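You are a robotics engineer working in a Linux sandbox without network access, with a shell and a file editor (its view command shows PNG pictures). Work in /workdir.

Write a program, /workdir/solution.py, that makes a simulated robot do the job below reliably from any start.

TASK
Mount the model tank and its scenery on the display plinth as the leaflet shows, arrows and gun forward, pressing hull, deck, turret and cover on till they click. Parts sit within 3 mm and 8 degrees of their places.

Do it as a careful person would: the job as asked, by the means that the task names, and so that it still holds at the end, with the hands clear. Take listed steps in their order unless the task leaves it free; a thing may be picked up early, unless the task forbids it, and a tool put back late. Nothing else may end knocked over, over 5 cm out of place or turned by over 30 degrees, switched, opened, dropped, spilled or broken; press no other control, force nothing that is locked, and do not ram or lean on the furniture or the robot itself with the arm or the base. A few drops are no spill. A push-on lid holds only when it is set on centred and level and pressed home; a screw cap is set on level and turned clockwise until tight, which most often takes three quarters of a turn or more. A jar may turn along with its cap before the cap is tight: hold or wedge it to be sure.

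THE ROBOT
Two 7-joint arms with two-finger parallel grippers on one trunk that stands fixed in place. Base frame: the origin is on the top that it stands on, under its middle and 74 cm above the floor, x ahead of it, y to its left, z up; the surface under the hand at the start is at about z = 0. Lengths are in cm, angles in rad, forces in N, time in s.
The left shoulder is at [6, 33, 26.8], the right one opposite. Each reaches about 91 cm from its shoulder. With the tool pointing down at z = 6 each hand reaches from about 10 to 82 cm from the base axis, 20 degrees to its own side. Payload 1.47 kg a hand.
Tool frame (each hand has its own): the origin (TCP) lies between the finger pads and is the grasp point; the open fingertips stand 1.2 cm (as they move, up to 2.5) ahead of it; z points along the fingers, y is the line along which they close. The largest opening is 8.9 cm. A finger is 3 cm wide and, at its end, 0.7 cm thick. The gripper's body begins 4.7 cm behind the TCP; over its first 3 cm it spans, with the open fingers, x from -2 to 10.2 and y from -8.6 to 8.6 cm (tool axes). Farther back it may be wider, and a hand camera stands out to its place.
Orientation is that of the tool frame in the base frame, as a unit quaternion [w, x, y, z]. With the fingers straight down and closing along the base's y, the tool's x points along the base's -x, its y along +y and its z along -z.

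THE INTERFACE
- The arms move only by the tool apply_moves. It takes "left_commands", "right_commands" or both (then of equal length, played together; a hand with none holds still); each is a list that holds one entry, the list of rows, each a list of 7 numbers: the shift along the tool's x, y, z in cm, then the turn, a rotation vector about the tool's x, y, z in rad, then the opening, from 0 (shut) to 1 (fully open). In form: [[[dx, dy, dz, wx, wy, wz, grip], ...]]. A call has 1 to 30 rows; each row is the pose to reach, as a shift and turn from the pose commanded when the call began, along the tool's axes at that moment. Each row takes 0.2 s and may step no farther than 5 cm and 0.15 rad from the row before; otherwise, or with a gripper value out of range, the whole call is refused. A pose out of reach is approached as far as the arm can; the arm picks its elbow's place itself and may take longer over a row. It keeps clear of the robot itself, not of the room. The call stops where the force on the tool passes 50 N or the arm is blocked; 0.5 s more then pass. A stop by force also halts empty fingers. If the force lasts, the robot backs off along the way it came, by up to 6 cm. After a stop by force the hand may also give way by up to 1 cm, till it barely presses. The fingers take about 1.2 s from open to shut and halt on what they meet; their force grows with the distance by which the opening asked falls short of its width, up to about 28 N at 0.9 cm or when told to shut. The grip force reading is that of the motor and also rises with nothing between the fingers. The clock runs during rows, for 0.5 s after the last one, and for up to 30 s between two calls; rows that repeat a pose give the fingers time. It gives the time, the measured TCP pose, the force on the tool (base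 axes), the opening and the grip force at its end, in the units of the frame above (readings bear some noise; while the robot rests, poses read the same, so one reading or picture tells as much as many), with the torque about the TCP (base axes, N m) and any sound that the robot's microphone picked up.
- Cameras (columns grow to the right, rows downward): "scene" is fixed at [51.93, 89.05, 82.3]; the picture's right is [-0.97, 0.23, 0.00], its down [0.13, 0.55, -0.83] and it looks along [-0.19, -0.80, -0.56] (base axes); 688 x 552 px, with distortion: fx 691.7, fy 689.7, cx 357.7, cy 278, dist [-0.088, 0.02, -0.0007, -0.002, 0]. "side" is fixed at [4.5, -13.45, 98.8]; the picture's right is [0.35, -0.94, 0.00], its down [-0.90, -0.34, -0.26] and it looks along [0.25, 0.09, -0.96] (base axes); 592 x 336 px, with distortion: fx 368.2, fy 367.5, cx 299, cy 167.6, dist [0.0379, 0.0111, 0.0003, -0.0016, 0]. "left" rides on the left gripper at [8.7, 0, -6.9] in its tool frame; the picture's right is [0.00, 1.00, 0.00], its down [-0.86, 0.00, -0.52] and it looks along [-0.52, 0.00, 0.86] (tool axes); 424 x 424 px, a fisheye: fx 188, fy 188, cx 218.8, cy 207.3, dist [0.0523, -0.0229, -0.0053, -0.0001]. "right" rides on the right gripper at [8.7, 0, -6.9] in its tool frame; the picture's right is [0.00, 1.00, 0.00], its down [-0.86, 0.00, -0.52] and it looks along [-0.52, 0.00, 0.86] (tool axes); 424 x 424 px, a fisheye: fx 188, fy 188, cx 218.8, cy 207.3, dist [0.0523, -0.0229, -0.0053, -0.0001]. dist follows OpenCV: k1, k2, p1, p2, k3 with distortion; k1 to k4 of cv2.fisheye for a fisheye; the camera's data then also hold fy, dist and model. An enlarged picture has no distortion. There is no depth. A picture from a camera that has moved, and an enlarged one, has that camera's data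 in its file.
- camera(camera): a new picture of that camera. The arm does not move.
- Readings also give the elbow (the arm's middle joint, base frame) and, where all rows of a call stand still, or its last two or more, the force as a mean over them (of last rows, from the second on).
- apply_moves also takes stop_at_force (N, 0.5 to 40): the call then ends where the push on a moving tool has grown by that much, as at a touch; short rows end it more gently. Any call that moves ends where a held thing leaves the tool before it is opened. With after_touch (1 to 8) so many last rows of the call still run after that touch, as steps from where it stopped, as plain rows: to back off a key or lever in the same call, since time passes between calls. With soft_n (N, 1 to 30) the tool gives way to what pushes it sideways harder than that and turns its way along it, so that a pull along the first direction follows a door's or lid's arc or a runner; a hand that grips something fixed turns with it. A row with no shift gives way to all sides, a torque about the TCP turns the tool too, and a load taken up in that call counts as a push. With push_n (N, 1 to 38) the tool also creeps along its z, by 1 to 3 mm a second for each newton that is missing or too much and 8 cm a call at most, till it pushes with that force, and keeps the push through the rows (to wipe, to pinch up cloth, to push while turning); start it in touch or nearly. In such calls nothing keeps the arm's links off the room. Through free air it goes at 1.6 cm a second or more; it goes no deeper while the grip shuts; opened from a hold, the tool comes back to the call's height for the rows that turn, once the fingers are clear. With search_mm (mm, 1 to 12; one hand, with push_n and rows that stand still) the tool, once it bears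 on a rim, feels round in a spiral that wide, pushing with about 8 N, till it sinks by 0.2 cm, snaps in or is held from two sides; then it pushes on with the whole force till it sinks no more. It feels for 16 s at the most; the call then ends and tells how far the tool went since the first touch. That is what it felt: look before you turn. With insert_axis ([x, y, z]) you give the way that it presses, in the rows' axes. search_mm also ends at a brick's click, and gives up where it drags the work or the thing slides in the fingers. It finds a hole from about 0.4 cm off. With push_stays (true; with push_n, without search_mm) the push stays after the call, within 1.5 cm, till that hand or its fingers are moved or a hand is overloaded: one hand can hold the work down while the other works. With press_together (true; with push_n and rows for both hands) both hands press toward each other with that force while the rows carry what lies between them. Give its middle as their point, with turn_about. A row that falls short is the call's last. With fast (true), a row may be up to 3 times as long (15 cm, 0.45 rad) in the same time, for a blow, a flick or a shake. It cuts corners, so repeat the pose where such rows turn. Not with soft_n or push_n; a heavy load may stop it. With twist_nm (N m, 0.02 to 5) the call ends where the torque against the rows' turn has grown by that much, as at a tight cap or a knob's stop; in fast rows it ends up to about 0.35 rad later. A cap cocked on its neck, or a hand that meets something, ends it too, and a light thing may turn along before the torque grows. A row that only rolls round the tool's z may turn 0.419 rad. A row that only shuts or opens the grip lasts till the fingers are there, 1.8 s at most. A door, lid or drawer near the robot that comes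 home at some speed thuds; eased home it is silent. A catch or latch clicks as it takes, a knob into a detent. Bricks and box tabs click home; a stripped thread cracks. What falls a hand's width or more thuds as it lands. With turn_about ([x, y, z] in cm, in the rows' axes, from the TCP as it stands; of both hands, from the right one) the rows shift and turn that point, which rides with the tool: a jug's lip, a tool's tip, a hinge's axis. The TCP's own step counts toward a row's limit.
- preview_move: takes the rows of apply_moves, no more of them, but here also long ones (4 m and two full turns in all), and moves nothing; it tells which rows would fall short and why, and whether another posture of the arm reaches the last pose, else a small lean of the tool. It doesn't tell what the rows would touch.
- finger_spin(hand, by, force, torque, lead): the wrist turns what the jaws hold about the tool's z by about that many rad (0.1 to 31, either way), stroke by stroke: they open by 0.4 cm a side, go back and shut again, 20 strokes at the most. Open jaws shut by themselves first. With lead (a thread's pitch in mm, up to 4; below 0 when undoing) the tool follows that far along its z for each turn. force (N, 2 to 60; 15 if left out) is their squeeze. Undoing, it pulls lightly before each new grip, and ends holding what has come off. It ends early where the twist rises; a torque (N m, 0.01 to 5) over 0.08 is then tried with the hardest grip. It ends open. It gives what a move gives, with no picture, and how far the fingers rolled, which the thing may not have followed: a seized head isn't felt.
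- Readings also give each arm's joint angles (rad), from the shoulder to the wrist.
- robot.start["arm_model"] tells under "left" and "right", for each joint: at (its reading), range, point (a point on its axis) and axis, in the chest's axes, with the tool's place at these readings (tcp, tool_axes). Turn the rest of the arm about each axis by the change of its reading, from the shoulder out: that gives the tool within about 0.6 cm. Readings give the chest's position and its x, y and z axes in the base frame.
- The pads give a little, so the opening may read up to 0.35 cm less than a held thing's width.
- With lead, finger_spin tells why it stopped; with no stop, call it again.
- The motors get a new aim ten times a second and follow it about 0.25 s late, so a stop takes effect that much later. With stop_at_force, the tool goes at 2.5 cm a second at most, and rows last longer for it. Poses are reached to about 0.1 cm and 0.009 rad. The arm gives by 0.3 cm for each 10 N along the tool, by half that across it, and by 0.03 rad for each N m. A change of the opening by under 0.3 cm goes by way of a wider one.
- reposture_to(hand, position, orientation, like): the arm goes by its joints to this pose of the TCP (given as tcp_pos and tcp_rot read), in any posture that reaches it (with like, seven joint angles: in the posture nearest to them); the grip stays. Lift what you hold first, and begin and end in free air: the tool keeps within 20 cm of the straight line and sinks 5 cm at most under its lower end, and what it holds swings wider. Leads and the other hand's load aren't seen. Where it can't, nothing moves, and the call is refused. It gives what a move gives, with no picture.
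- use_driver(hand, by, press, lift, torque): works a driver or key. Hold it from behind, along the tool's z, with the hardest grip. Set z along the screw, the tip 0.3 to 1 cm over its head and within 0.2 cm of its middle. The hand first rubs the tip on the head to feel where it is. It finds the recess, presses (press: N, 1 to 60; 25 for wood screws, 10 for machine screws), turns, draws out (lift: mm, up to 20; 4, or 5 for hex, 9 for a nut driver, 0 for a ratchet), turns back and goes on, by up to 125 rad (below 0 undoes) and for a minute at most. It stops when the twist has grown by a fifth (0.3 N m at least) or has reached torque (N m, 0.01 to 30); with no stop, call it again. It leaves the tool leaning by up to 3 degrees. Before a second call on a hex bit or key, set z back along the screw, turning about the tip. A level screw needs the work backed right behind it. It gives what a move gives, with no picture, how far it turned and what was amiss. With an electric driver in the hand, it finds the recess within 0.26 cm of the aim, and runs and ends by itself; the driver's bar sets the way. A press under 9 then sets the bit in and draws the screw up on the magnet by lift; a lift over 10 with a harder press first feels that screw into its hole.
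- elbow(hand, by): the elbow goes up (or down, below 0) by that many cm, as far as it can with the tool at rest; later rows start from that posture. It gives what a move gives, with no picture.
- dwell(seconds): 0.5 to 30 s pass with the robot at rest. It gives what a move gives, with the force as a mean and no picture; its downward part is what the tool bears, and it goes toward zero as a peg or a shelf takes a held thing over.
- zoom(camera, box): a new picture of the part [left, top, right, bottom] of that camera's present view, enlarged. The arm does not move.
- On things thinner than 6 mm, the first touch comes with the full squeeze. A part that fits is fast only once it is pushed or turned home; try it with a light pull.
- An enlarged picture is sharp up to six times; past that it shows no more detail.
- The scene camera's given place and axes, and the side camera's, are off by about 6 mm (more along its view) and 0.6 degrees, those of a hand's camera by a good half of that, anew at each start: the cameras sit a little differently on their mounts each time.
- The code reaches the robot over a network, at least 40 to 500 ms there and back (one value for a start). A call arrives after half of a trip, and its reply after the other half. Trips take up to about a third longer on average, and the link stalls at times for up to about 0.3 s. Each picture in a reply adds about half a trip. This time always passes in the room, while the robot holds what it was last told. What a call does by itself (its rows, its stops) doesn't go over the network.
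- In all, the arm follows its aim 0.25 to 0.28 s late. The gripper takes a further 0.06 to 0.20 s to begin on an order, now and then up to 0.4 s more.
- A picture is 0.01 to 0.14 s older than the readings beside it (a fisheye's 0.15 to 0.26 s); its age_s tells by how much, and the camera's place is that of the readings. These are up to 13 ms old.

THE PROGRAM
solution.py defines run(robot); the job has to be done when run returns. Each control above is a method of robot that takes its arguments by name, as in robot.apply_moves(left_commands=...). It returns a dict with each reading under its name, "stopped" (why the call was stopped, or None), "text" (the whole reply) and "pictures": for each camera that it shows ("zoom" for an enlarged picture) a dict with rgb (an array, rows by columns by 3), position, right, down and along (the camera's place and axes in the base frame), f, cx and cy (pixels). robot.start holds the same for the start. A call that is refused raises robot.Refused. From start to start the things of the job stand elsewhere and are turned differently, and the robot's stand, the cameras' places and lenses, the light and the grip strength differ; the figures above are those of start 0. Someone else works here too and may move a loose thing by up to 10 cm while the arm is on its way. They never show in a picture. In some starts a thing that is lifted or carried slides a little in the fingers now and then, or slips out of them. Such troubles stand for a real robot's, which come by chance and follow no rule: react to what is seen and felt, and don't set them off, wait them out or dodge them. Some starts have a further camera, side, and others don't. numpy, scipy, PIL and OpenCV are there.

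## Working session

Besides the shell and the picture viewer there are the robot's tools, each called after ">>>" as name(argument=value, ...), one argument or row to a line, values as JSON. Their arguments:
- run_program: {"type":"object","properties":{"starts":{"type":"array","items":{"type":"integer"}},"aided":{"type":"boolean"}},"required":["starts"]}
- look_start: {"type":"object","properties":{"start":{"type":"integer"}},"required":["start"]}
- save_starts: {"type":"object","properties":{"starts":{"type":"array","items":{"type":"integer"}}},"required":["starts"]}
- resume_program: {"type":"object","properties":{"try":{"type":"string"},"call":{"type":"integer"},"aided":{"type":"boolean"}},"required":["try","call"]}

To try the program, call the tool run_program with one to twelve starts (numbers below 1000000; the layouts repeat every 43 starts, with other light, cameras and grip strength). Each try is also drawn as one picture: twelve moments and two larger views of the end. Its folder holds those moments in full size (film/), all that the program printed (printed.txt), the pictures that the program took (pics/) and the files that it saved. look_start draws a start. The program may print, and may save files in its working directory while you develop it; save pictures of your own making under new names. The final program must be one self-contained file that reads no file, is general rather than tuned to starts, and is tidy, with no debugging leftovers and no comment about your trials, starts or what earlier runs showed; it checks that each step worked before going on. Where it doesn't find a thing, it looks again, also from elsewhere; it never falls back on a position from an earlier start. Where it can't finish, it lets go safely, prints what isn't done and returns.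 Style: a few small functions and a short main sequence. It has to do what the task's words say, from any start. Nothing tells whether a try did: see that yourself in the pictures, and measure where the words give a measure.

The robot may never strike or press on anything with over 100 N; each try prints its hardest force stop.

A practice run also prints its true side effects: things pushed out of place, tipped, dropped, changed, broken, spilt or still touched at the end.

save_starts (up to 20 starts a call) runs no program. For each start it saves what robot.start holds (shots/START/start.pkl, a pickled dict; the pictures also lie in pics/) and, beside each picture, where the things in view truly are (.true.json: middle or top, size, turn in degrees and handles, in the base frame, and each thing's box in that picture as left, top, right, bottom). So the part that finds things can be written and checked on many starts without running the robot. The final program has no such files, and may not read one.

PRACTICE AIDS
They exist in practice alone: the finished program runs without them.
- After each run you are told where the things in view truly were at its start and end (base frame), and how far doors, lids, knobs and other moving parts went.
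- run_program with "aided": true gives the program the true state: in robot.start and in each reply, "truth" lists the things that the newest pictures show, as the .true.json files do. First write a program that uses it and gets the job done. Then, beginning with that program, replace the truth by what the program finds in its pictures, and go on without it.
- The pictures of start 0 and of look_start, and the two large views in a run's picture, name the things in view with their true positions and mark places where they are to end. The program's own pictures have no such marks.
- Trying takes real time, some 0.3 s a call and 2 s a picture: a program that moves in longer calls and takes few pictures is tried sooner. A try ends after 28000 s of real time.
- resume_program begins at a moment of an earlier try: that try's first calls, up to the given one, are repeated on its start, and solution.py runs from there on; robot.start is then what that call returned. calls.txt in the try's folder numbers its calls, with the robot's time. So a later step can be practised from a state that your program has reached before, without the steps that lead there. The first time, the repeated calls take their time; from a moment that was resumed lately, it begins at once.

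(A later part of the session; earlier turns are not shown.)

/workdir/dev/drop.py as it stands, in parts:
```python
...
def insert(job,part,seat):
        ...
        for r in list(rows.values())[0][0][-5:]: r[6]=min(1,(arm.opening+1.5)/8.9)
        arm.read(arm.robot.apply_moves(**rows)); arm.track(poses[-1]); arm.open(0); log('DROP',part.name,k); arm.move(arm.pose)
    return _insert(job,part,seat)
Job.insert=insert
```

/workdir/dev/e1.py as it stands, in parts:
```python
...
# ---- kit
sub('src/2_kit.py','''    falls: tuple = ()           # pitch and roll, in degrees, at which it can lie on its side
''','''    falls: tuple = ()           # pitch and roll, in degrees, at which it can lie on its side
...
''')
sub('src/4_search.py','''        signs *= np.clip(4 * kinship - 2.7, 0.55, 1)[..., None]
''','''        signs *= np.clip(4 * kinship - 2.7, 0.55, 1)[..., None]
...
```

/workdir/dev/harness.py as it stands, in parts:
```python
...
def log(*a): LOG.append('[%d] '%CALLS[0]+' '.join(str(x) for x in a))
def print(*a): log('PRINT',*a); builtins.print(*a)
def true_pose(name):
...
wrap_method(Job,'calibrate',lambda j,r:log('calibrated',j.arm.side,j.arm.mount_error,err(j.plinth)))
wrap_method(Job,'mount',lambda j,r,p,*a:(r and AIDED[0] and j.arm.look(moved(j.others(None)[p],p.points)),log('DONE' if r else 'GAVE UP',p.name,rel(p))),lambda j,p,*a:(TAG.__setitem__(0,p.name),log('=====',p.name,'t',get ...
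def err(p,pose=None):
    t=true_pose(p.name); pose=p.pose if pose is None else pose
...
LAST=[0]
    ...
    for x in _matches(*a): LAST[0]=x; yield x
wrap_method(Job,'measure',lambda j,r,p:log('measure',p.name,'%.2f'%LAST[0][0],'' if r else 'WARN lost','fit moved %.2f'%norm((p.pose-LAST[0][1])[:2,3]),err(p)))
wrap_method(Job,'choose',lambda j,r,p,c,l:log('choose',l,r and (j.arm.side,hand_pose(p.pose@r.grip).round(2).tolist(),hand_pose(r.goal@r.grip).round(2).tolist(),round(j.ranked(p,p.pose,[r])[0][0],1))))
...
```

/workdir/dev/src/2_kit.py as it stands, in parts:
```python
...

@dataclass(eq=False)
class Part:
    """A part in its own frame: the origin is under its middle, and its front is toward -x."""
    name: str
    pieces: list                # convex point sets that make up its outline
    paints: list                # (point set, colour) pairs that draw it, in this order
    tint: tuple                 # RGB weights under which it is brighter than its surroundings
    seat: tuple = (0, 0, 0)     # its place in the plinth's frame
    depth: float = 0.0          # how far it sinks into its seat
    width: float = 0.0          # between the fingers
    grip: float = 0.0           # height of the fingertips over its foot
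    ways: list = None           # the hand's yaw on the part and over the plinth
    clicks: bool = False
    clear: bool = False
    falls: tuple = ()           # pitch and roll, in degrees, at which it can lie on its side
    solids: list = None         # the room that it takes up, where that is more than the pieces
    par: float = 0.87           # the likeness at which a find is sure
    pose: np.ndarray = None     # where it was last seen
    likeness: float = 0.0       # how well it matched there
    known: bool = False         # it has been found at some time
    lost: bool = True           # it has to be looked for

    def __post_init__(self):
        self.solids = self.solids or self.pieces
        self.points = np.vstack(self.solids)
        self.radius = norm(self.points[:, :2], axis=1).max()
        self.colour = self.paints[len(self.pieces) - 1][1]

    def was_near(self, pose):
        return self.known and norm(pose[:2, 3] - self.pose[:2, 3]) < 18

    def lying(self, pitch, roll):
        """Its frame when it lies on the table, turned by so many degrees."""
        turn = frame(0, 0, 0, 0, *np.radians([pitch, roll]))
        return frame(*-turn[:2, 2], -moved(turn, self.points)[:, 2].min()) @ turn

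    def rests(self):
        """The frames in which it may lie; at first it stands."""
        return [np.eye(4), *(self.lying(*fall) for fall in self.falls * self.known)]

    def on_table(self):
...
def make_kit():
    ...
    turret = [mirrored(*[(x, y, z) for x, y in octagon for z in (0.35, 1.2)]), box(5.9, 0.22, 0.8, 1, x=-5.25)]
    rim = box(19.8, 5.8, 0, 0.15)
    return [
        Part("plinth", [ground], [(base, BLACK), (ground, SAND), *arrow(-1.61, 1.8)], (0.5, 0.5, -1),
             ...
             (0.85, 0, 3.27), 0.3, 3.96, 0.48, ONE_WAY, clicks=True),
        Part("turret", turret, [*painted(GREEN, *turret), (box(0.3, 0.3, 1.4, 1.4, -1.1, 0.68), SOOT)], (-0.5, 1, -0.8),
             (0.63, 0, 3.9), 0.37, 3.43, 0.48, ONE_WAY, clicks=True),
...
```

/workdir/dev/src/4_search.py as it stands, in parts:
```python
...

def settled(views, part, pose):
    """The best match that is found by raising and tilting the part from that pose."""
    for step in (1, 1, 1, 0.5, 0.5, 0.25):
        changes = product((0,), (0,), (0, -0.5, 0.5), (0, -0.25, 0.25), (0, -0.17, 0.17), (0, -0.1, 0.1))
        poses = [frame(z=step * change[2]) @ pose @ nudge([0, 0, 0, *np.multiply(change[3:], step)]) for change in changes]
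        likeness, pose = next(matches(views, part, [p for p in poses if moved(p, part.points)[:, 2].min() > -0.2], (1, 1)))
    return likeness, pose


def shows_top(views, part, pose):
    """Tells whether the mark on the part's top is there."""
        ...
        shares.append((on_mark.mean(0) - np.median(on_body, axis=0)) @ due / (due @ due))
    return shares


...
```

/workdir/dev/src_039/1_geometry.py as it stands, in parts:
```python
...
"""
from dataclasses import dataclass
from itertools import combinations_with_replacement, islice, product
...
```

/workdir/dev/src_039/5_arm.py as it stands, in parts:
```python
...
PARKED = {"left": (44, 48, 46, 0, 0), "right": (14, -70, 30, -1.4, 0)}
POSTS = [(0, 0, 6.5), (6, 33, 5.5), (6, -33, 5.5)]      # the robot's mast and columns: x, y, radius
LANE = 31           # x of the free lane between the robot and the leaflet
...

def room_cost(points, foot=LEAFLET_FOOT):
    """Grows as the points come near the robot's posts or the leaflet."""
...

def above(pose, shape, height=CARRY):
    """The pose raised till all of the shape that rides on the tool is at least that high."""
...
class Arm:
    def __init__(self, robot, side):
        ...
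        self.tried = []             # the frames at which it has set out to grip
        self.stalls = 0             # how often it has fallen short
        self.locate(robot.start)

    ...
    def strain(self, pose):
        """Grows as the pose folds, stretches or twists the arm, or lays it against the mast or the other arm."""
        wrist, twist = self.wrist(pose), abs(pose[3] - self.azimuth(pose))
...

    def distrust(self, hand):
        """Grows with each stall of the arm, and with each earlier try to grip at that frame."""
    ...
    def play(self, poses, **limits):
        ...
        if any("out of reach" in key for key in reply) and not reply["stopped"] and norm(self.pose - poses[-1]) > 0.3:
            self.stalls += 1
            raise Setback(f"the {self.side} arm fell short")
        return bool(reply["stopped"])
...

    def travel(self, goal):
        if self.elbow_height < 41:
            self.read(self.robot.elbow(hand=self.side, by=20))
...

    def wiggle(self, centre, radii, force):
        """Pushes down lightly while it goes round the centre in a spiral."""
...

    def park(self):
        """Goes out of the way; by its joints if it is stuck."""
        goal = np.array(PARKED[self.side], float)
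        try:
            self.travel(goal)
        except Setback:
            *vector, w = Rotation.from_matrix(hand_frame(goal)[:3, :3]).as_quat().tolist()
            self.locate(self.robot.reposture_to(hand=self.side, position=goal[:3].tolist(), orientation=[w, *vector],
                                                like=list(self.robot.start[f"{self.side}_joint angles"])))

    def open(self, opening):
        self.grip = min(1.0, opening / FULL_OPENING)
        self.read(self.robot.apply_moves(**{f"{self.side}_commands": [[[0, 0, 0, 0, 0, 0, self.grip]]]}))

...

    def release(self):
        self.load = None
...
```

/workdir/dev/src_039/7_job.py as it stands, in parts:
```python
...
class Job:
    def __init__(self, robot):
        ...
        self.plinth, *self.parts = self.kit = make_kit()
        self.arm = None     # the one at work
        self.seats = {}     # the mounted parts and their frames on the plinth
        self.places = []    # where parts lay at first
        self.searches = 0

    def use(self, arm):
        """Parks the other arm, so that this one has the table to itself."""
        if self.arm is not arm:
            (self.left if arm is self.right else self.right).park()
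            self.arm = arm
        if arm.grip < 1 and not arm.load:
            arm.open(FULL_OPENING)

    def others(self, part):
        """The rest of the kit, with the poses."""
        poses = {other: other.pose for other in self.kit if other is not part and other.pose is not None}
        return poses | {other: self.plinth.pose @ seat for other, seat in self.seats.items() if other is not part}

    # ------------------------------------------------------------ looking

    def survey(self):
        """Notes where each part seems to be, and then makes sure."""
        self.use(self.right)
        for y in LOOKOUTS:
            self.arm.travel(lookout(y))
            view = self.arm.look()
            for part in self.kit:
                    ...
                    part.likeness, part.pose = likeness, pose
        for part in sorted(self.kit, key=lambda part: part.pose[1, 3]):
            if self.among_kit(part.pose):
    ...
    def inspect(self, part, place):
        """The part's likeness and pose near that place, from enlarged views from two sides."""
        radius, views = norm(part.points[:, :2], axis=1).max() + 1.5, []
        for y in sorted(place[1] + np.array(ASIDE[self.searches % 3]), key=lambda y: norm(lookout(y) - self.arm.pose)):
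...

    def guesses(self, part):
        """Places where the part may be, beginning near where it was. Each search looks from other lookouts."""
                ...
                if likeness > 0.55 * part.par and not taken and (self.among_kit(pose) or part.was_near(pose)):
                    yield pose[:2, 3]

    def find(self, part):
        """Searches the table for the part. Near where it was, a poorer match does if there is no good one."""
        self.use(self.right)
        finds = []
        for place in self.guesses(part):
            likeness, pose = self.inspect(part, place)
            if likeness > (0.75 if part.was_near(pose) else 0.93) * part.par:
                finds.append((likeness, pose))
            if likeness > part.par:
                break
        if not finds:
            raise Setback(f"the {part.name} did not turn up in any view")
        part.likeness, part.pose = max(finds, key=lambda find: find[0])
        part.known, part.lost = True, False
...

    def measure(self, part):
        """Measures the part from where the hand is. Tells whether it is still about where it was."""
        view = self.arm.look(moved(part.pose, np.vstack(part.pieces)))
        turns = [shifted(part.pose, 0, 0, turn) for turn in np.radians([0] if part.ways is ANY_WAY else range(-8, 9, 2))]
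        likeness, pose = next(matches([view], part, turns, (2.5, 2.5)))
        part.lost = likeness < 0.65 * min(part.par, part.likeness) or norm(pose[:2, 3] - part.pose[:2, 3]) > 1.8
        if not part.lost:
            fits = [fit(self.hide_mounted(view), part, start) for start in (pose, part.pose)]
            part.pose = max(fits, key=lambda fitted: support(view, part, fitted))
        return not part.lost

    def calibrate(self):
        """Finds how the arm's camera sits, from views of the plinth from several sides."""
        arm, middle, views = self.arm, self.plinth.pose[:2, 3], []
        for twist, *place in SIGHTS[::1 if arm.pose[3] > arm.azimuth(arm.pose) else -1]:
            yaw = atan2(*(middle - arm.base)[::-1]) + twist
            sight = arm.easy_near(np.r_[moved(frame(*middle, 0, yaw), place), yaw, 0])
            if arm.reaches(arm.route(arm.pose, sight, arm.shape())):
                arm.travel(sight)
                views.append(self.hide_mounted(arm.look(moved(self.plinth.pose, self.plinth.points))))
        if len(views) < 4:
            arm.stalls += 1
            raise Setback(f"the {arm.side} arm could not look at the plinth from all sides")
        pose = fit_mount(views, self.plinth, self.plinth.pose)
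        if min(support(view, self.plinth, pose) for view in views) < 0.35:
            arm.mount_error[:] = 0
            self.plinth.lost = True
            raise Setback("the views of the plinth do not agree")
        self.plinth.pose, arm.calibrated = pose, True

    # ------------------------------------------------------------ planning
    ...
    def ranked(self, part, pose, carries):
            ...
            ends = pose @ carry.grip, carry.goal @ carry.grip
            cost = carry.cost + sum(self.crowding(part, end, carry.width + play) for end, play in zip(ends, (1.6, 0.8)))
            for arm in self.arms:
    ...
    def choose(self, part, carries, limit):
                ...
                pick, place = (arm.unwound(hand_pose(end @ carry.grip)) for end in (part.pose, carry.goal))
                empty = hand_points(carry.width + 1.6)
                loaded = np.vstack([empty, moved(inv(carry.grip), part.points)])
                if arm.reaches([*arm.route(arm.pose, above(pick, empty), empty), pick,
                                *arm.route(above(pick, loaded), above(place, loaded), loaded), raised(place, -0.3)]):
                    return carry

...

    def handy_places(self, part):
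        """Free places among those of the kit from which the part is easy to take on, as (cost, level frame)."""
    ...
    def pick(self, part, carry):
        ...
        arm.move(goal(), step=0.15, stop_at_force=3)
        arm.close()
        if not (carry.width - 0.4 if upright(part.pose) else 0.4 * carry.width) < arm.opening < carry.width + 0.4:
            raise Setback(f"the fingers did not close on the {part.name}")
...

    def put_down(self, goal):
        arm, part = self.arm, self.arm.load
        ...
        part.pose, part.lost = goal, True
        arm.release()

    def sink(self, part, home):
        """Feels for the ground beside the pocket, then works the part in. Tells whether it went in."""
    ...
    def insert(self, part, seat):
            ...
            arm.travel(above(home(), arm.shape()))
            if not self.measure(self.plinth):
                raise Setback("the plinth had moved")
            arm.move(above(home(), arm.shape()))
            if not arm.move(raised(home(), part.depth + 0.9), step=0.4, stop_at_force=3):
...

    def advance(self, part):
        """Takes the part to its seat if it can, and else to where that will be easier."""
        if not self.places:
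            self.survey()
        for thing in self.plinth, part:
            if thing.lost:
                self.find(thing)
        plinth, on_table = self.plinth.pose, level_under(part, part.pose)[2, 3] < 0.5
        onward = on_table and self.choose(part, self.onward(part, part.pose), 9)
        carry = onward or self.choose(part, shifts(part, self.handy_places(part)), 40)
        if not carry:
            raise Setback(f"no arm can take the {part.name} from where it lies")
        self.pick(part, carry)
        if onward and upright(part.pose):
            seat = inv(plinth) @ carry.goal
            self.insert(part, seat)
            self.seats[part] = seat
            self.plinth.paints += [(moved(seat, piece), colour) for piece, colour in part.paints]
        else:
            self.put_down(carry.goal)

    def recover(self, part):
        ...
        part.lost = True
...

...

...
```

```bash
cd /workdir/dev; cat > e2.py <<'E'
from ed import *
sub('src/2_kit.py','box(0.3, 0.3, 1.4, 1.4, -1.1, 0.68)','sight')
sub('src/2_kit.py','''    rim = box(19.8, 5.8, 0, 0.15)
''','''    sight, rim = box(0.25, 0.25, 1.5, 1.5, -1.15, 0.68), box(19.8, 5.8, 0, 0.15)
''')
sub('src/2_kit.py','''    lost: bool = True           # it has to be looked for
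''','''    lost: bool = True           # it has to be looked for
    tries: int = 0
''')
sub('src/2_kit.py','''        self.radius =''','''        self.spots = np.vstack([list(product(*map(np.linspace, s.min(0), s.max(0), (7, 3, 2)))) for s in self.solids])
        self.radius =''')
sub('src/4_search.py','''    return shares
''','''    return np.mean(shares) > 0.35
''')
between('src/4_search.py','def settled','def shows_top','''def settled(views, part, pose):
    """The best match that is found by raising and tilting the part from that pose."""
    changes = np.array(list(product((0, -1, 1), repeat=4))) * (0.5, 0.25, 0.17, 0.1)
    for step in (1, 1, 1, 0.5, 0.5, 0.25):
        poses = [frame(z=z) @ pose @ nudge([0, 0, 0, *turn]) for z, *turn in step * changes]
        likeness, pose = next(matches(views, part, [p for p in poses if moved(p, part.points)[:, 2].min() > -0.2], (1, 1)))
    return likeness, pose


''')
# ---- arm
sub('src/5_arm.py','(6, 33, 5.5), (6, -33, 5.5)','(6, 33, 6.5), (6, -33, 6.5)')
sub('src/5_arm.py','''POSTS = [(0, 0, 6.5), (6, 33, 6.5), (6, -33, 6.5)]      # the robot's mast and columns: x, y, radius''','''EASY_JOINTS = [0, -0.3, 0, 2.1, 0, 1.3, 0]
POSTS, POST_RADIUS = [(0, 0), *BASES.values()], 6.5     # the robot's mast and columns''')
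between('src/5_arm.py','def room_cost','def above','''def room_gaps(points, foot=LEAFLET_FOOT):
    """How far the points keep from the robot's posts and the leaflet."""
    leaflet = (foot + 0.7 * points[:, 2] - points[:, 0]).min()
    return np.array([leaflet, *(norm(points[:, :2] - post, axis=1).min() - POST_RADIUS for post in POSTS)])


def room_cost(points, foot=LEAFLET_FOOT):
    return np.maximum(0, 1 - room_gaps(points, foot)) @ (2, 2, 3, 3)


''')
sub('src/5_arm.py','''        self.stalls = 0             # how often it has fallen short
''','''        self.stalls, self.tangled = 0, False    # how often it has fallen short, and whether it just has
''')
between('src/5_arm.py','        """Grows as the pose folds','    def distrust','''        """Grows as the pose folds, stretches or twists the arm, or lays it against the mast or a column."""
        wrist, twist = self.wrist(pose), abs(pose[3] - self.azimuth(pose))
        mast = norm(self.base + wrist[:2] * np.clip(-self.base @ wrist[:2] / (wrist[:2] @ wrist[:2]), 0, 1))
        other = norm(wrist[:2] + (0, 2 * self.base[1]))
        column = min(norm(0.64 * pose[:2] + 0.36 * (self.base + wrist[:2]) - base) for base in BASES.values())
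        excess = np.maximum(0, (21 - norm(wrist[:2]), norm(wrist) - 64, 10 * (twist - 2.4),
                                13 - mast, 23 - other, 3 * (13 - column)))
        return 0.3 * excess @ excess + 0.1 * twist

''')
sub('src/5_arm.py','''            self.stalls += 1
            raise Setback(f"the {self.side} arm fell short")''','''            self.stalls, self.tangled = self.stalls + 1, True
            raise Setback(f"the {self.side} arm fell short")''')
sub('src/5_arm.py','''    def travel(self, goal):
''','''    def untangle(self):
        """Goes by its joints to an easy posture over the lane."""
        self.tangled = False
        with suppress(Setback):
            self.move(above(self.pose, self.shape(), CARRY + 6))
        self.tangled = False
        self.locate(self.robot.reposture_to(hand=self.side, position=[LANE + 3, 0.8 * float(self.base[1]), 28],
                                            orientation=[0, 1, 0, 0], like=EASY_JOINTS))

    def travel(self, goal):
        if self.tangled:
            self.untangle()
''')
sub('src/5_arm.py','''        self.tangled = False
        with suppress''','''        with suppress''')
sub('src/1_geometry.py','from dataclasses','from contextlib import suppress\nfrom dataclasses')
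between('src/5_arm.py','    def park(self)','    def release','''    def park(self):
        self.travel(PARKED[self.side])

    def open(self, opening=FULL_OPENING):
        before, self.grip = self.grip, min(1.0, opening / FULL_OPENING)
        if self.grip != before:
            self.read(self.robot.apply_moves(**{f"{self.side}_commands": [[[0, 0, 0, 0, 0, 0, self.grip]]]}))

    def ease(self):
        """Eases the shut fingers to a grip that suits a small part."""
        self.open(max(self.opening - 0.55, 0.6 * self.opening))

''')
# ---- plan
between('src/6_plan.py','@dataclass','def gap','''@dataclass(eq=False)
class Carry:
    """One way to take a part somewhere."""
    grip: np.ndarray    # the hand's frame in the part's
    width: float        # zero where the shut fingers drag the part
    goal: np.ndarray    # the part's frame at the end
    cost: float

    def opening(self, play=1.6):
        return self.width and self.width + play


def upright(pose):
    return pose[2, 2] > 0.7


def on_side(pose):
    return abs(pose[2, 2]) <= 0.7


def level_under(part, pose):
    """The level frame under the part; if that lies on its side, x points toward its top."""
    heading = pose[:2, 2] if on_side(pose) else pose[:2, 0]
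    return frame(*moved(pose, (0, 0, 1))[:2], moved(pose, part.points)[:, 2].min(), atan2(*heading[::-1]))


def grasp(height, width, yaw, tilt):
    """The hand's frame over the origin, with the lowest finger corner at that height."""
    return hand_frame((0, 0, height + 1.5 * abs(sin(tilt)) + fingertip(width) * cos(tilt), yaw, tilt))


def span(part, grip):
    return np.ptp(moved(inv(grip), part.points)[:, 1])


def seatings(part, plinth):
    """The ways to carry a standing part to its seat."""
    return [Carry(grasp(part.grip, part.width, yaw, tilt), part.width, plinth @ frame(*part.seat, seat_yaw - yaw), 6 * abs(tilt))
            for (yaw, seat_yaw), tilt in product(part.ways, TILTS)]


def rightings(part, pose):
    """The ways to stand a lying part up: the hand comes in low, grips it and swings over.

    A part that is upside down is set on its end, leaning so that it tips onto its foot.
    """
    middle, turn = moved(pose, (0, 0, part.grip if part.clicks else 1.2)), np.arccos(max(pose[2, 2], -0.38))
    for side, lean in product([0] if on_side(pose) else [0, pi], np.radians([64, 56])):
        level = level_under(part, pose) @ frame(yaw=side)
        goal = level @ frame(pitch=-turn) @ inv(level) @ pose
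        goal[:3, 3] += level[:3, 3] - level_under(part, goal)[:3, 3]
        hand = hand_frame((*middle, atan2(-level[1, 0], -level[0, 0]), lean))
        width = span(part, inv(pose) @ hand)
        slide = 1.5 - (middle[2] - level[2, 3] - 0.12) / sin(lean)
        yield Carry(inv(pose) @ hand @ frame(slide, 0, -fingertip(width)), width, goal, 4.5 - 4 * lean)


def shifts(part, goals):
    """The ways to carry the part, as it lies, to one of these (cost, frame) pairs."""
    lie = inv(level_under(part, part.pose)) @ part.pose
    height = max(0.12, moved(lie, box(0, part.width, part.grip, 2 * part.grip))[:, 2].min())
    for yaw, tilt in product(np.arange(0, 2 * pi, pi if on_side(lie) else pi / 2), TILTS):
        usual = not on_side(lie) and abs(sin(yaw)) < 0.5
        width = part.width if usual else span(part, inv(lie) @ frame(yaw=yaw))
        if width < 7:
            grip = inv(lie) @ grasp(height, width, yaw, tilt)
            yield from (Carry(grip, width, goal, cost + 6 * abs(tilt) + 0.5 * (not usual)) for cost, goal in goals)


def drags(part, goals):
    """The ways to drag the part to one of these (cost, frame) pairs, with a corner of the shut fingers on its top."""
    top, length = moved(part.pose, part.points)[:, 2].max(), np.ptp(part.solids[0][:, 0])
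    for along, yaw, tilt in product((0, -0.33, 0.33), np.arange(8) * pi / 4, np.radians([12, -22, 42])):
        corner = hand_frame((*moved(part.pose, (along * length, 0, 1))[:2], top, yaw, tilt))
        grip = inv(part.pose) @ corner @ frame(1.5 * np.sign(tilt), 0, -fingertip(0))
        yield from (Carry(grip, 0, goal, cost + 2 * abs(tilt) + 3 * abs(along)) for cost, goal in goals)


''')
# ---- job
sub('src/7_job.py','''        self.arm = None     # the one at work
        self.seats = {}     # the mounted parts and their frames on the plinth
        self.places = []    # where parts lay at first
''','''        self.arm = self.left            # the one at work
        self.bare = self.plinth.paints
        self.seats = {}                 # the mounted parts and their frames on the plinth
        self.shaken = False             # a mishap may have knocked one of them off
        self.places = []                # where parts lay at first
''')
between('src/7_job.py','        if self.arm is not arm:','    def others','''        if self.arm is not arm:
            self.arm.park()
            self.arm = arm

    def waiting(self):
        return [part for part in self.parts if part not in self.seats]

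    def model(self, without=None):
        """The paints of the plinth and of what is mounted on it."""
        return self.bare + [(moved(seat, piece), colour) for part, seat in self.seats.items() if part is not without
                            for piece, colour in part.paints]

''')
between('src/7_job.py','    def survey','        for part in sorted','''    def look_out(self, y):
        self.use(self.right)
        self.arm.open()
        self.arm.travel(lookout(y))

    def look(self, part, points=None):
        """A new view in which to seek the part."""
        view = self.arm.look(points)
        if part is not self.plinth and not self.plinth.lost:
            for piece, colour in self.model(without=part):
                fill(view.backdrop, view.project(moved(self.plinth.pose, piece)), colour)
        return view

    def survey(self):
        """Notes where each part seems to be, and then makes sure."""
        for y in LOOKOUTS:
            self.look_out(y)
            view = self.arm.look()
            for part in self.kit:
                likeness, pose = next(sweep(view, part))
                if likeness > part.likeness:
                    part.likeness, part.pose = likeness, pose
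''')
between('src/7_job.py','        radius, views = norm','    def guesses','''        radius, views = part.radius + 1.5, []
        for y in sorted(place[1] + np.array(ASIDE[self.searches % 3]), key=lambda y: norm(lookout(y) - self.arm.pose)):
            self.look_out(y)
            views.append(self.look(part, lathe((radius, 0), (radius, 2)) + (*place, 0)))
        likeness, pose = next(matches(views, part, all_ways(part, place), (2, 2)))
        tops = {there[2, 3] + solid[:, 2].max() for other, there in self.others(part).items() if other.radius > 4
                for solid in other.solids if gap(moved(inv(there), [(*place, there[2, 3] + 1)]), solid) < part.radius + 1}
        if part.known and tops:
            starts = (likeness, pose), next(matches(views, part, all_ways(part, place, tops, 36), (3, 3)))
            better, perched = settled(views, part, max(starts, key=lambda start: start[0])[1])
            if better > likeness and moved(perched - pose, part.points)[:, 2].mean() > 0.55:
                return better, perched
        if part.known and part.ways is ONE_WAY and likeness > 0.8 and not shows_top(views, part, pose):
            pose = pose @ part.lying(0, 180)
        return likeness, pose

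''')
sub('src/7_job.py','''            self.arm.travel(lookout(y))
            for likeness, pose in islice(sweep(self.arm.look(), part), 3):''','''            self.look_out(y)
            for likeness, pose in islice(sweep(self.look(part), part), 3):''')
sub('src/7_job.py','''                    yield pose[:2, 3]

''','''                    yield pose[:2, 3]
        if part.known:
            yield part.pose[:2, 3]

''')
between('src/7_job.py','''        self.use(self.right)
        finds = []''','        if not finds','''        finds = []
        for place in self.guesses(part):
            likeness, pose = self.inspect(part, place)
            merit = likeness / part.par + 0.1 * part.was_near(pose)
            if merit > (0.75 if part.was_near(pose) else 0.93):
                finds.append((merit, likeness, pose))
            if merit > 1:
                break
''')
sub('src/7_job.py','part.likeness, part.pose = max(finds','_, part.likeness, part.pose = max(finds')
between('src/7_job.py','    def measure','    def calibrate','''    def measure(self, part):
        """Measures the part from where the hand is."""
        view = self.look(part, moved(part.pose, np.vstack(part.pieces)))
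        turns = [shifted(part.pose, 0, 0, turn) for turn in np.radians([0] if part.ways is ANY_WAY else range(-8, 9, 2))]
        likeness, pose = next(matches([view], part, turns, (2.5, 2.5)))
        part.lost = likeness < 0.65 * min(part.par, part.likeness) or norm(pose[:2, 3] - part.pose[:2, 3]) > 1.8
        if part.lost:
            raise Setback(f"the {part.name} was no longer there")
        if part.on_table():
            fits = [fit(self.hide_mounted(view), part, start) for start in (pose, part.pose)]
            pose = max(fits, key=lambda fitted: support(view, part, fitted))
        part.pose = pose

    def in_seat(self, part):
        pose = self.plinth.pose @ self.seats[part]
        return next(matches([self.look(part, moved(pose, part.points))], part, [pose], (0.3, 0.3)))[0] > 0.38

    def review(self):
        """Looks whether the scenery is still in its seats. What is not has to be mounted again."""
        missing = [part for part in self.seats if not part.clicks]
        for aside in ASIDE[0]:
            if missing:
                self.look_out(self.plinth.pose[1, 3] + aside)
                self.measure(self.plinth)
                missing = [part for part in missing if not self.in_seat(part)]
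        for part in missing:
            part.pose, part.lost = self.plinth.pose @ self.seats.pop(part), True
        self.plinth.paints, self.shaken = self.model(), False

''')
sub('src/7_job.py','''self.plinth.pose[:2, 3], []
''','''self.plinth.pose[:2, 3], []
        arm.open()
''')
sub('src/7_job.py','self.crowding(part, end, carry.width + play)','self.crowding(part, end, carry.opening(play))')
sub('src/7_job.py','''                empty = hand_points(carry.width + 1.6)
                loaded = np.vstack([empty, moved(inv(carry.grip), part.points)])
                if arm.reaches([*arm.route(arm.pose, above(pick, empty), empty), pick,
                                *arm.route(above(pick, loaded), above(place, loaded), loaded), raised(place, -0.3)]):
''','''                empty = hand_points(carry.opening())
                loaded = np.vstack([empty, moved(inv(carry.grip), part.points)])
                across = arm.route(above(pick, loaded), above(place, loaded), loaded) if carry.width else []
                arm.open(carry.opening())
                if arm.reaches([*arm.route(arm.pose, above(pick, empty), empty), pick, *across, raised(place, -0.3)]):
''')
between('src/7_job.py','    def handy_places','    def put_down','''    def clearance(self, part, pose):
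        """How far the part at that pose would keep from everything else."""
        spots = moved(pose, part.spots)
        return min(*room_gaps(spots, LEAFLET_FOOT + 4),
                   *(gap(moved(inv(there), spots), solid) for other, there in self.others(part).items() for solid in other.solids))

    def handy_places(self, part):
        """Free places among those of the kit from which the part is easy to take on, as (cost, frame)."""
        lie = inv(level_under(part, part.pose)) @ part.pose
        poses = [frame(*(one + other) / 2, 0, turn * pi / 4) @ lie
                 for one, other in combinations_with_replacement(self.places, 2) for turn in range(8)]
        poses.sort(key=lambda pose: 0.15 * abs(pose[0, 3] - LANE) - min(self.clearance(part, pose), 7))
        costs = [self.ranked(part, pose, self.onward(part, pose)[::3])[0][0] if part.on_table() else 0.02 * i
                 for i, pose in enumerate(poses[:60]) if self.clearance(part, pose) > 1]
        return [(costs[i], poses[i]) for i in np.argsort(costs)[:8]]

    def open_places(self, part):
        """Places near the part, with more room, to which it can slide, as (cost, frame)."""
        options = []
        for turn in np.arange(16) * pi / 8:
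            way = [shifted(part.pose, far * cos(turn), far * sin(turn), 0) for far in np.linspace(0, 6, 5)]
            rooms = np.array([self.clearance(part, pose) for pose in way])
            blocked = np.maximum(0, min(rooms[0], 0.5) - rooms).sum()
            outward = norm(way[-1][:2, 3] - np.mean(self.places, axis=0))
            options.append((10 * blocked + max(0, 6 - rooms[-1]) + 0.1 * outward, way[-1]))
        return sorted(options, key=lambda option: option[0])[:5]

    # ------------------------------------------------------------ handling

    def aim(self, part, carry):
        """The hand's pose on the part."""
        return self.arm.pose + difference(hand_pose(part.pose @ carry.grip), self.arm.pose)

    def approach(self, part, carry):
        """Brings the hand down to just over its pose on the part."""
        arm = self.arm
        arm.tried.append(part.pose @ carry.grip)
        arm.travel(above(self.aim(part, carry), arm.shape()))
        self.measure(part)
        arm.move(above(self.aim(part, carry), arm.shape()))
        if arm.move(raised(self.aim(part, carry), 0.5), step=0.5, stop_at_force=4):
            raise Setback(f"the fingers met something on their way down to the {part.name}")

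    def pick(self, part, carry):
        arm = self.arm
        self.approach(part, carry)
        if part.on_table():
            self.measure(part)
        arm.move(self.aim(part, carry), step=0.15, stop_at_force=3)
        arm.open(0)
        slack = 0.4 if part.on_table() and upright(part.pose) else 0.6 * carry.width
        if not carry.width - slack < arm.opening < carry.width + min(slack, 1):
            raise Setback(f"the fingers did not close on the {part.name}")
        shift = (inv(arm.at) @ part.pose - inv(carry.grip))[:3, 3]     # the pads centre and square the part
        arm.ease()
        if arm.move(raised(arm.pose, 0.8), step=0.3, stop_at_force=8):
            raise Setback(f"the {part.name} did not come up")
        if not part.on_table():
            arm.open(0)
            arm.ease()
        arm.load, arm.hold = part, frame(shift[0], 0, shift[2]) @ inv(carry.grip)
        arm.rise()

    def drag(self, part, carry):
        arm = self.arm
        self.approach(part, carry)
        arm.touch(above(self.aim(part, carry), arm.shape(), 0.6) if part.clear else above(raised(arm.pose, -2), arm.shape(), 0.6))
        arm.push(np.linspace(arm.pose, arm.pose + np.r_[(carry.goal - part.pose)[:3, 3], 0, 0], 20), 3)
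        part.pose, part.lost = carry.goal, True
        arm.rise()

''')
between('src/5_arm.py','    def wiggle','    def park','''    def push(self, poses, force):
        """Goes through the poses while it pushes down."""
        self.play(poses, push_n=force, insert_axis=(-self.aim[2, :3]).tolist())

    def wiggle(self, centre, radii, force):
        """Pushes down lightly while it goes round the centre in a spiral."""
        spiral = [centre[:2] + radius * np.r_[cos(0.7 * i), sin(0.7 * i)] for i, radius in enumerate([*radii, 0, 0])]
        self.push([np.r_[place, self.pose[2], centre[3:]] for place in spiral], force)

''')
sub('src/7_job.py','''            arm.close()
            arm.load = part''','''            arm.open(0)
            arm.ease()
            arm.load = part''')
sub('src/7_job.py','''            if not self.measure(self.plinth):
                raise Setback("the plinth had moved")
''','''            self.measure(self.plinth)
''')
sub('src/7_job.py','''                    arm.release()
                    return
''','''                    self.seats[part] = seat
                    self.plinth.paints = self.model()
                    arm.release()
                    return
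''')
between('src/7_job.py','    def advance','    def attempt','''    def advance(self, part):
        """Takes the part to its seat if it can, and else to where that will be easier."""
        plinth = self.plinth.pose
        if carry := part.on_table() and self.choose(part, self.onward(part, part.pose), 9):
            self.pick(part, carry)
            self.insert(part, inv(plinth) @ carry.goal) if upright(part.pose) else self.put_down(carry.goal)
        elif carry := self.choose(part, shifts(part, self.handy_places(part)), 9 if part.on_table() else 18):
            self.pick(part, carry)
            self.put_down(carry.goal)
        elif carry := self.choose(part, drags(part, self.open_places(part)), 40):
            self.drag(part, carry)
        else:
            raise Setback(f"no arm can take the {part.name} from where it lies")

    def tackle(self, part):
        """Looks for whatever is in doubt, and goes on with the part if it is still the next one."""
        if not self.places:
            self.survey()
        for thing in self.plinth, part:
            if thing.lost:
                self.find(thing)
        if self.shaken and part.on_table():
            self.review()
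        if part is self.waiting()[0]:
            self.advance(part)

    def recover(self, part):
        """Puts back what the hand holds, and gets it clear."""
        part.lost = self.shaken = True
        if self.arm.load:
            self.arm.rise()
            self.put_down(part.pose)
        else:
            self.arm.release()

''')
between('src/7_job.py','    def mount',None,'''    def work_on(self, part):
        """One try with the part. Tells whether the job can go on."""
        part.tries += 1
        return part.tries <= 14 and (self.attempt(self.tackle, part) or any(self.attempt(self.recover, part) for _ in range(3)))


def run(robot):
    job = Job(robot)
    while job.waiting() and job.work_on(job.waiting()[0]):
        pass
    if job.arm.load:
        job.attempt(job.arm.abandon)
    job.attempt(job.arm.park)
    undone = ", ".join(part.name for part in job.waiting())
    print(f"Not mounted: {undone}." if undone else "All parts are mounted.")
''')
# ---- harness
between('harness.py',"wrap_method(Job,'mount'","def err(",'''wrap_method(Job,'work_on',lambda j,r,p:p in j.seats and (AIDED[0] and j.arm.look(moved(j.others(None)[p],p.points)),log('DONE',p.name,rel(p))) or not r and log('GAVE UP',p.name,tr(p.name)),lambda j,p,*a:TAG[0]!=p.name and (TAG.__setitem__(0,p.name),log('=====',p.name,'t',getattr(j.right.robot,'last',{}).get('time_s') if CALLS[0] else 0)))
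wrap_method(Job,'drag',lambda j,r,p,c:log('DRAGGED',brief(c.goal),tr(p.name)))
wrap_method(Job,'in_seat',lambda j,r,p:(not r or LAST[0][0]<.6) and log('WARN in_seat',p.name,'%.2f'%LAST[0][0],rel(p)))
wrap_method(Arm,'untangle',lambda a,r:log('WARN untangled',a.side))
''')
sub('harness.py',"""'%.2f'%LAST[0][0],'' if r else 'WARN lost','fit moved""","""'%.2f'%LAST[0][0],'fit moved""")
sub('harness.py',"def print(*a): log('PRINT',*a);","def print(*a): log('PRINT',*a,'%.2f'%LAST[0][0] if 'no longer' in a[0] else '');")
E
python3 e2.py && ./build.sh harness.py && cat > e3.py <<'E'
from ed import *
between('pl.py','            t=\'[%s','        out.append','''            t='[%s %s %s: %s%.1f'%(p.name,brief(p.pose)[[0,1,3]].round(),t,a2.side[0],c2)
            if min(c,c2)>7.5:
                for c3,a3,k3 in j.ranked(p,p.pose,drags(p,j.open_places(p)))[:1]: t+=' drag %s%.1f %s %s'%(a3.side[0],c3,hand_pose(p.pose@k3.grip).round(1),(k3.goal-p.pose)[:2,3].round(1))
            t+=']'
''')
E
python3 e3.py; time python3 pl.py | grep -v "^[0-9]* \[[^]]*\][^[]*$" | sed 's/  */ /g'
```

```text
1197 sol.py
2 [ 19. -1. -179.] r3.2 r0.9 r2.3 [tree [ 50. -14. 50.] r7.3: r7.9] r1.0 r0.9 r1.3 r0.2
13 [ 19. 2. 165.] r1.0 l1.8 r2.4 l5.6 [hull [ 6. -24. -16.] r19.3: r19.2 drag r5.5 [ 3.1 -23.3 4.6 1.6 -0.4] [4.2 4.2]] r0.9 r1.2 r0.2
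21 [ 22. -32. 79.] r4.3 r3.3 r1.1 r2.4 [hull [ 13. -51. 57.] r7.9: r4.9] r3.2 r3.4 r2.5
25 [ 15. -17. 7.] r3.2 r4.7 r1.7 r1.5 [hull [ 21. -40. -136.] r9.1: r4.2] r3.3 r4.2 r1.4
30 [ 13. -16. -93.] r0.9 r1.8 r4.3 r4.5 [hull [ 27. -38. -10.] r11.3: r5.9] [deck [ 16. -35. -99.] l29.7: r22.0 drag r4.4 [ 15.6 -35.3 3.8 0. -0.4] [5.5 2.3]] r2.7 r1.3
real	0m15.437s
user	0m27.843s
sys	0m0.159s
```

```bash
cd /workdir/dev; cat > e4.py <<'E'
from ed import *
sub('src/7_job.py','arm.touch(above(self.aim(part, carry), arm.shape(), 0.6) if part.clear else above(raised(arm.pose, -2), arm.shape(), 0.6))','arm.touch(above(raised(arm.pose, -2), arm.shape(), 0.6))')
between('src/6_plan.py','        corner = hand_frame','\n\ndef gap','''        spot = moved(part.pose, (along * length, 0, 1))[:2]
        grip = inv(part.pose) @ hand_frame((*spot, top, yaw, tilt)) @ frame(1.5 * np.sign(tilt), 0, -fingertip(0))
        for cost, goal in goals:
            leading = along * part.pose[:3, 0] @ (goal - part.pose)[:3, 3]
            yield Carry(grip, 0, goal, cost + 2 * abs(tilt) + 7 * abs(along) - leading)
''')
E
python3 e4.py; python3 - <<'E'
from pl import *
L={}
for s in range(43):
    T=things(s); L[s]={k:T[TN[k]]['centre'][:2] for k in TN if TN[k] in T}
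open('layouts.py','w').write('\nLAYOUTS=%r\ndef layout(): return min(LAYOUTS,key=lambda s:np.median([norm(np.subtract(c,TRUTH[TN[k]]["centre"][:2])) for k,c in LAYOUTS[s].items() if TN[k] in TRUTH]))\n'%L)
E
cat > flip.py <<'E'

# deliberate flips (practice only)
_init=Job.__init__; FLIP=set()
def init(job,robot):
    _init(job,robot)
    if layout() not in (13,30): job.parts[:]=job.parts[4:7]; FLIP.update(job.parts)
Job.__init__=init
_advance=Job.advance
def advance(job,part):
    if part in FLIP:
        part.pose=part.pose@part.lying(0,180); log('FLIP',part.name)
    _advance(job,part)
    job.arm.look()
    if tr(part.name)[2]>45 or part.tries>2: FLIP.discard(part)
    log('now',tr(part.name))
Job.advance=advance
E
./build.sh harness.py layouts.py flip.py; python3 pl.py 13 30
```

```text
1199 sol.py
13 [ 19.   2. 165.] r1.0 l1.8 r2.4 l5.6 [hull [  6. -24. -16.] r19.3: r19.2 drag l6.8 [  3.4 -22.5   4.6  -2.4   0.7] [0. 6.]] r0.9 r1.2 r0.2
30 [ 13. -16. -93.] r0.9 r1.8 r4.3 r4.5 [hull [ 27. -38. -10.] r11.3: r5.9] [deck [ 16. -35. -99.] l29.7: r22.0 drag r4.4 [ 15.6 -35.3   3.8   0.   -0.4] [5.5 2.3]] r2.7 r1.3
```

>>> run_program(
  starts=[13,30,4,9,16,31],
  aided=true,
)

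```text
start 13: the program ran to its end; ended at 8 s after 2 calls; force stops 0; side effects: none; picture: runs/043_start13/film.png
truly, at the start (base frame, cm): display plinth middle [18.8, 2.3, 1.2], turned 165.0 degrees; miniature brick wall middle [42.8, -32.5, 1.2], turned -100.0 degrees; name plate middle [43.2, -3.8, 1.0], turned -153.0 degrees; miniature fir tree middle [25.7, -7.1, 2.1], turned 33.0 degrees; miniature oil drums middle [27.7, 17.6, 0.9], turned 142.0 degrees; tracked lower hull middle [6.1, -23.7, 0.9], turned -16.0 degrees; model deck middle [27.3, -24.2, 0.5], turned -89.0 degrees; model turret middle [30.1, -13.6, 0.7], turned -19.0 degrees; clear display cover middle [38.2, 12.8, 2.9], turned -89.0 degrees; display case leaflet middle [58.6, -6.3, 13.3], turned -88.0 degrees; toy tank carton middle [62.0, 29.1, 15.0], turned -92.0 degrees; toy tank carton middle [62.0, 29.5, 5.0], turned -89.0 degrees; turret roof middle [31.6, 45.1, 0.8], turned -84.0 degrees; commander figure middle [40.0, 46.0, 1.7], turned -90.0 degrees
truly, at the end (base frame, cm): display plinth middle [18.8, 2.3, 1.2], turned 165.0 degrees; miniature brick wall middle [42.8, -32.5, 1.2], turned -100.0 degrees; name plate middle [43.2, -3.8, 1.0], turned -153.0 degrees; miniature fir tree middle [25.7, -7.1, 2.1], turned 33.0 degrees; miniature oil drums middle [27.7, 17.6, 0.9], turned 142.0 degrees; tracked lower hull middle [6.1, -23.7, 0.9], turned -16.0 degrees; model deck middle [27.3, -24.2, 0.5], turned -89.0 degrees; model turret middle [30.1, -13.6, 0.7], turned -19.0 degrees; clear display cover middle [38.2, 12.8, 2.9], turned -89.0 degrees; display case leaflet middle [58.6, -6.3, 13.3], turned -88.0 degrees; toy tank carton middle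 [62.0, 29.1, 15.0], turned -92.0 degrees; toy tank leaflet middle [58.9, 65.5, 13.3], turned -90.0 degrees; commander figure middle [40.0, 46.0, 1.7], turned -90.0 degrees
CRASH

start 30: the program ran to its end; ended at 8 s after 2 calls; force stops 0; side effects: none; picture: runs/043_start30/film.png
truly, at the start (base frame, cm): display plinth middle [12.8, -16.0, 1.2], turned -93.0 degrees; miniature brick wall middle [33.4, -25.5, 1.2], turned -61.0 degrees; name plate middle [41.8, -33.4, 1.0], turned -149.0 degrees; miniature fir tree middle [19.6, -17.0, 2.1], turned 144.0 degrees; miniature oil drums middle [46.5, -25.3, 0.9], turned -42.0 degrees; tracked lower hull middle [27.4, -37.7, 0.9], turned -10.0 degrees; model deck middle [16.1, -35.3, 0.5], turned -99.0 degrees; model turret middle [26.7, -45.1, 0.7], turned 4.0 degrees; clear display cover middle [32.3, 13.9, 2.9], turned -145.0 degrees; display case leaflet middle [59.3, -17.9, 13.3], turned -91.0 degrees; toy tank carton middle [62.0, 19.1, 15.0], turned -92.0 degrees; toy tank carton middle [62.0, 19.5, 5.0], turned -89.0 degrees
truly, at the end (base frame, cm): display plinth middle [12.8, -16.0, 1.2], turned -93.0 degrees; miniature brick wall middle [33.4, -25.5, 1.2], turned -61.0 degrees; name plate middle [41.8, -33.4, 1.0], turned -149.0 degrees; miniature fir tree middle [19.6, -17.0, 2.1], turned 144.0 degrees; miniature oil drums middle [46.5, -25.3, 0.9], turned -42.0 degrees; tracked lower hull middle [27.4, -37.7, 0.9], turned -10.0 degrees; model deck middle [16.1, -35.3, 0.5], turned -99.0 degrees; model turret middle [26.7, -45.1, 0.7], turned 4.0 degrees; clear display cover middle [32.3, 13.9, 2.9], turned -145.0 degrees; toy tank leaflet middle [58.9, 55.5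, 13.3], turned -90.0 degrees; display case leaflet middle [59.3, -17.9, 13.3], turned -91.0 degrees
CRASH

start 4: the program ran to its end; ended at 8 s after 2 calls; force stops 0; side effects: none; picture: runs/043_start4/film.png
truly, at the start (base frame, cm): display plinth middle [28.6, -8.7, 1.2], turned -86.0 degrees; miniature brick wall middle [25.2, 6.1, 1.2], turned -27.0 degrees; name plate middle [38.8, -9.0, 1.0], turned -17.0 degrees; miniature fir tree middle [20.9, -13.0, 2.1], turned 27.0 degrees; miniature oil drums middle [37.9, 1.6, 0.9], turned 146.0 degrees; tracked lower hull middle [19.3, -23.6, 0.9], turned 176.0 degrees; model deck middle [32.6, -26.7, 0.5], turned 171.0 degrees; model turret middle [46.2, -12.5, 0.7], turned 91.0 degrees; clear display cover middle [43.1, 19.9, 2.9], turned 5.0 degrees; toy tank carton middle [67.0, 29.1, 15.0], turned -92.0 degrees; display case leaflet middle [64.4, -6.5, 13.3], turned -90.0 degrees; toy tank carton middle [67.0, 29.5, 5.0], turned -89.0 degrees; commander figure middle [45.0, 46.0, 1.7], turned -90.0 degrees; turret roof middle [36.6, 45.1, 0.8], turned -84.0 degrees; toy turret middle [27.0, 45.1, 1.0], turned -95.0 degrees
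truly, at the end (base frame, cm): display plinth middle [28.6, -8.7, 1.2], turned -86.0 degrees; miniature brick wall middle [25.2, 6.1, 1.2], turned -27.0 degrees; name plate middle [38.8, -9.0, 1.0], turned -17.0 degrees; miniature fir tree middle [20.9, -13.0, 2.1], turned 27.0 degrees; miniature oil drums middle [37.9, 1.6, 0.9], turned 146.0 degrees; tracked lower hull middle [19.3, -23.6, 0.9], turned 176.0 degrees; model deck middle [32.6, -26.7, 0.5], turned 171.0 degrees; model turret middle [46.2, -12.5, 0.7], turned 91.0 degrees; clear display cover middle [43.1, 19.9, 2.9], turned 5.0 degrees; display case leaflet middle [64.4, -6.5, 13.3], turned -90.0 degrees; toy tank carton middle [67.0, 29.1, 15.0], turned -92.0 degrees; commander figure middle [45.0, 46.0, 1.7], turned -90.0 degrees
CRASH

start 9: the program ran to its end; ended at 8 s after 2 calls; force stops 0; side effects: none; picture: runs/043_start9/film.png
truly, at the start (base frame, cm): display plinth middle [17.6, -6.8, 1.2], turned -2.0 degrees; miniature brick wall middle [35.1, 1.1, 1.2], turned 36.0 degrees; name plate middle [23.3, -16.9, 1.0], turned -103.0 degrees; miniature fir tree middle [27.2, 3.1, 2.1], turned 71.0 degrees; miniature oil drums middle [29.7, -13.8, 0.9], turned -156.0 degrees; tracked lower hull middle [28.5, -27.2, 0.9], turned -77.0 degrees; model deck middle [45.6, -7.4, 0.5], turned 166.0 degrees; model turret middle [44.7, -26.4, 0.7], turned 84.0 degrees; clear display cover middle [28.9, 12.4, 2.9], turned 167.0 degrees; display case leaflet middle [64.2, -8.3, 13.3], turned -92.0 degrees; toy tank carton middle [67.0, 29.1, 15.0], turned -92.0 degrees; toy tank carton middle [67.0, 29.5, 5.0], turned -89.0 degrees
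truly, at the end (base frame, cm): display plinth middle [17.6, -6.8, 1.2], turned -2.0 degrees; miniature brick wall middle [35.1, 1.1, 1.2], turned 36.0 degrees; name plate middle [23.3, -16.9, 1.0], turned -103.0 degrees; miniature fir tree middle [27.2, 3.1, 2.1], turned 71.0 degrees; miniature oil drums middle [29.7, -13.8, 0.9], turned -156.0 degrees; tracked lower hull middle [28.5, -27.2, 0.9], turned -77.0 degrees; model deck middle [45.6, -7.4, 0.5], turned 166.0 degrees; model turret middle [44.7, -26.4, 0.7], turned 84.0 degrees; clear display cover middle [28.9, 12.4, 2.9], turned 167.0 degrees; display case leaflet middle [64.2, -8.3, 13.3], turned -92.0 degrees; toy tank carton middle [67.0, 29.1, 15.0], turned -92.0 degrees; commander figure middle [45.0, 46.0, 1.7], turned -90.0 degrees
CRASH

start 16: the program ran to its end; ended at 8 s after 2 calls; force stops 0; side effects: none; picture: runs/043_start16/film.png
truly, at the start (base frame, cm): display plinth middle [17.9, -11.0, 1.2], turned 171.0 degrees; miniature brick wall middle [34.8, -10.9, 1.2], turned -150.0 degrees; name plate middle [42.1, -10.7, 1.0], turned -64.0 degrees; miniature fir tree middle [31.7, -16.4, 2.1], turned 48.0 degrees; miniature oil drums middle [33.7, -21.8, 0.9], turned 113.0 degrees; tracked lower hull middle [22.3, -23.5, 0.9], turned -58.0 degrees; model deck middle [34.8, -29.5, 0.5], turned 170.0 degrees; model turret middle [45.6, -30.2, 0.7], turned -71.0 degrees; clear display cover middle [26.6, 10.5, 2.9], turned 52.0 degrees; display case leaflet middle [62.5, -7.0, 13.3], turned -91.0 degrees; toy tank carton middle [67.0, 29.1, 15.0], turned -92.0 degrees
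truly, at the end (base frame, cm): display plinth middle [17.9, -11.0, 1.2], turned 171.0 degrees; miniature brick wall middle [34.8, -10.9, 1.2], turned -150.0 degrees; name plate middle [42.1, -10.7, 1.0], turned -64.0 degrees; miniature fir tree middle [31.7, -16.4, 2.1], turned 48.0 degrees; miniature oil drums middle [33.7, -21.8, 0.9], turned 113.0 degrees; tracked lower hull middle [22.3, -23.5, 0.9], turned -58.0 degrees; model deck middle [34.8, -29.5, 0.5], turned 170.0 degrees; model turret middle [45.6, -30.2, 0.7], turned -71.0 degrees; clear display cover middle [26.6, 10.5, 2.9], turned 52.0 degrees; toy tank carton middle [67.0, 29.1, 15.0], turned -92.0 degrees; display case leaflet middle [62.5, -7.0, 13.3], turned -91.0 degrees; commander figure middle [45.0, 46.0, 1.7], turned -90.0 degrees
CRASH

start 31: the program ran to its end; ended at 8 s after 2 calls; force stops 0; side effects: none; picture: runs/043_start31/film.png
truly, at the start (base frame, cm): display plinth middle [32.0, -0.3, 1.2], turned 167.0 degrees; miniature brick wall middle [30.0, -21.2, 1.2], turned 16.0 degrees; name plate middle [38.4, -10.1, 1.0], turned -41.0 degrees; miniature fir tree middle [46.0, 8.4, 2.1], turned -25.0 degrees; miniature oil drums middle [49.0, -10.7, 0.9], turned 123.0 degrees; tracked lower hull middle [21.3, -31.5, 0.9], turned 5.0 degrees; model deck middle [22.2, -10.5, 0.5], turned 173.0 degrees; model turret middle [38.2, -21.8, 0.7], turned -61.0 degrees; clear display cover middle [28.5, 18.3, 2.9], turned 155.0 degrees; toy tank carton middle [67.0, 29.1, 15.0], turned -92.0 degrees; display case leaflet middle [63.0, -4.9, 13.3], turned -90.0 degrees; toy tank carton middle [67.0, 29.5, 5.0], turned -89.0 degrees; commander figure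 middle [45.0, 46.0, 1.7], turned -90.0 degrees; turret roof middle [36.5, 45.1, 0.8], turned -84.0 degrees; toy turret middle [27.0, 45.1, 1.0], turned -95.0 degrees
truly, at the end (base frame, cm): display plinth middle [32.0, -0.3, 1.2], turned 167.0 degrees; miniature brick wall middle [30.0, -21.2, 1.2], turned 16.0 degrees; name plate middle [38.4, -10.1, 1.0], turned -41.0 degrees; miniature fir tree middle [46.0, 8.4, 2.1], turned -25.0 degrees; miniature oil drums middle [49.0, -10.7, 0.9], turned 123.0 degrees; tracked lower hull middle [21.3, -31.5, 0.9], turned 5.0 degrees; model deck middle [22.2, -10.5, 0.5], turned 173.0 degrees; model turret middle [38.2, -21.8, 0.7], turned -61.0 degrees; clear display cover middle [28.5, 18.3, 2.9], turned 155.0 degrees; display case leaflet middle [63.0, -4.9, 13.3], turned -90.0 degrees; toy tank carton middle [67.0, 29.1, 15.0], turned -92.0 degrees; commander figure middle [45.0, 46.0, 1.7], turned -90.0 degrees
CRASH
```

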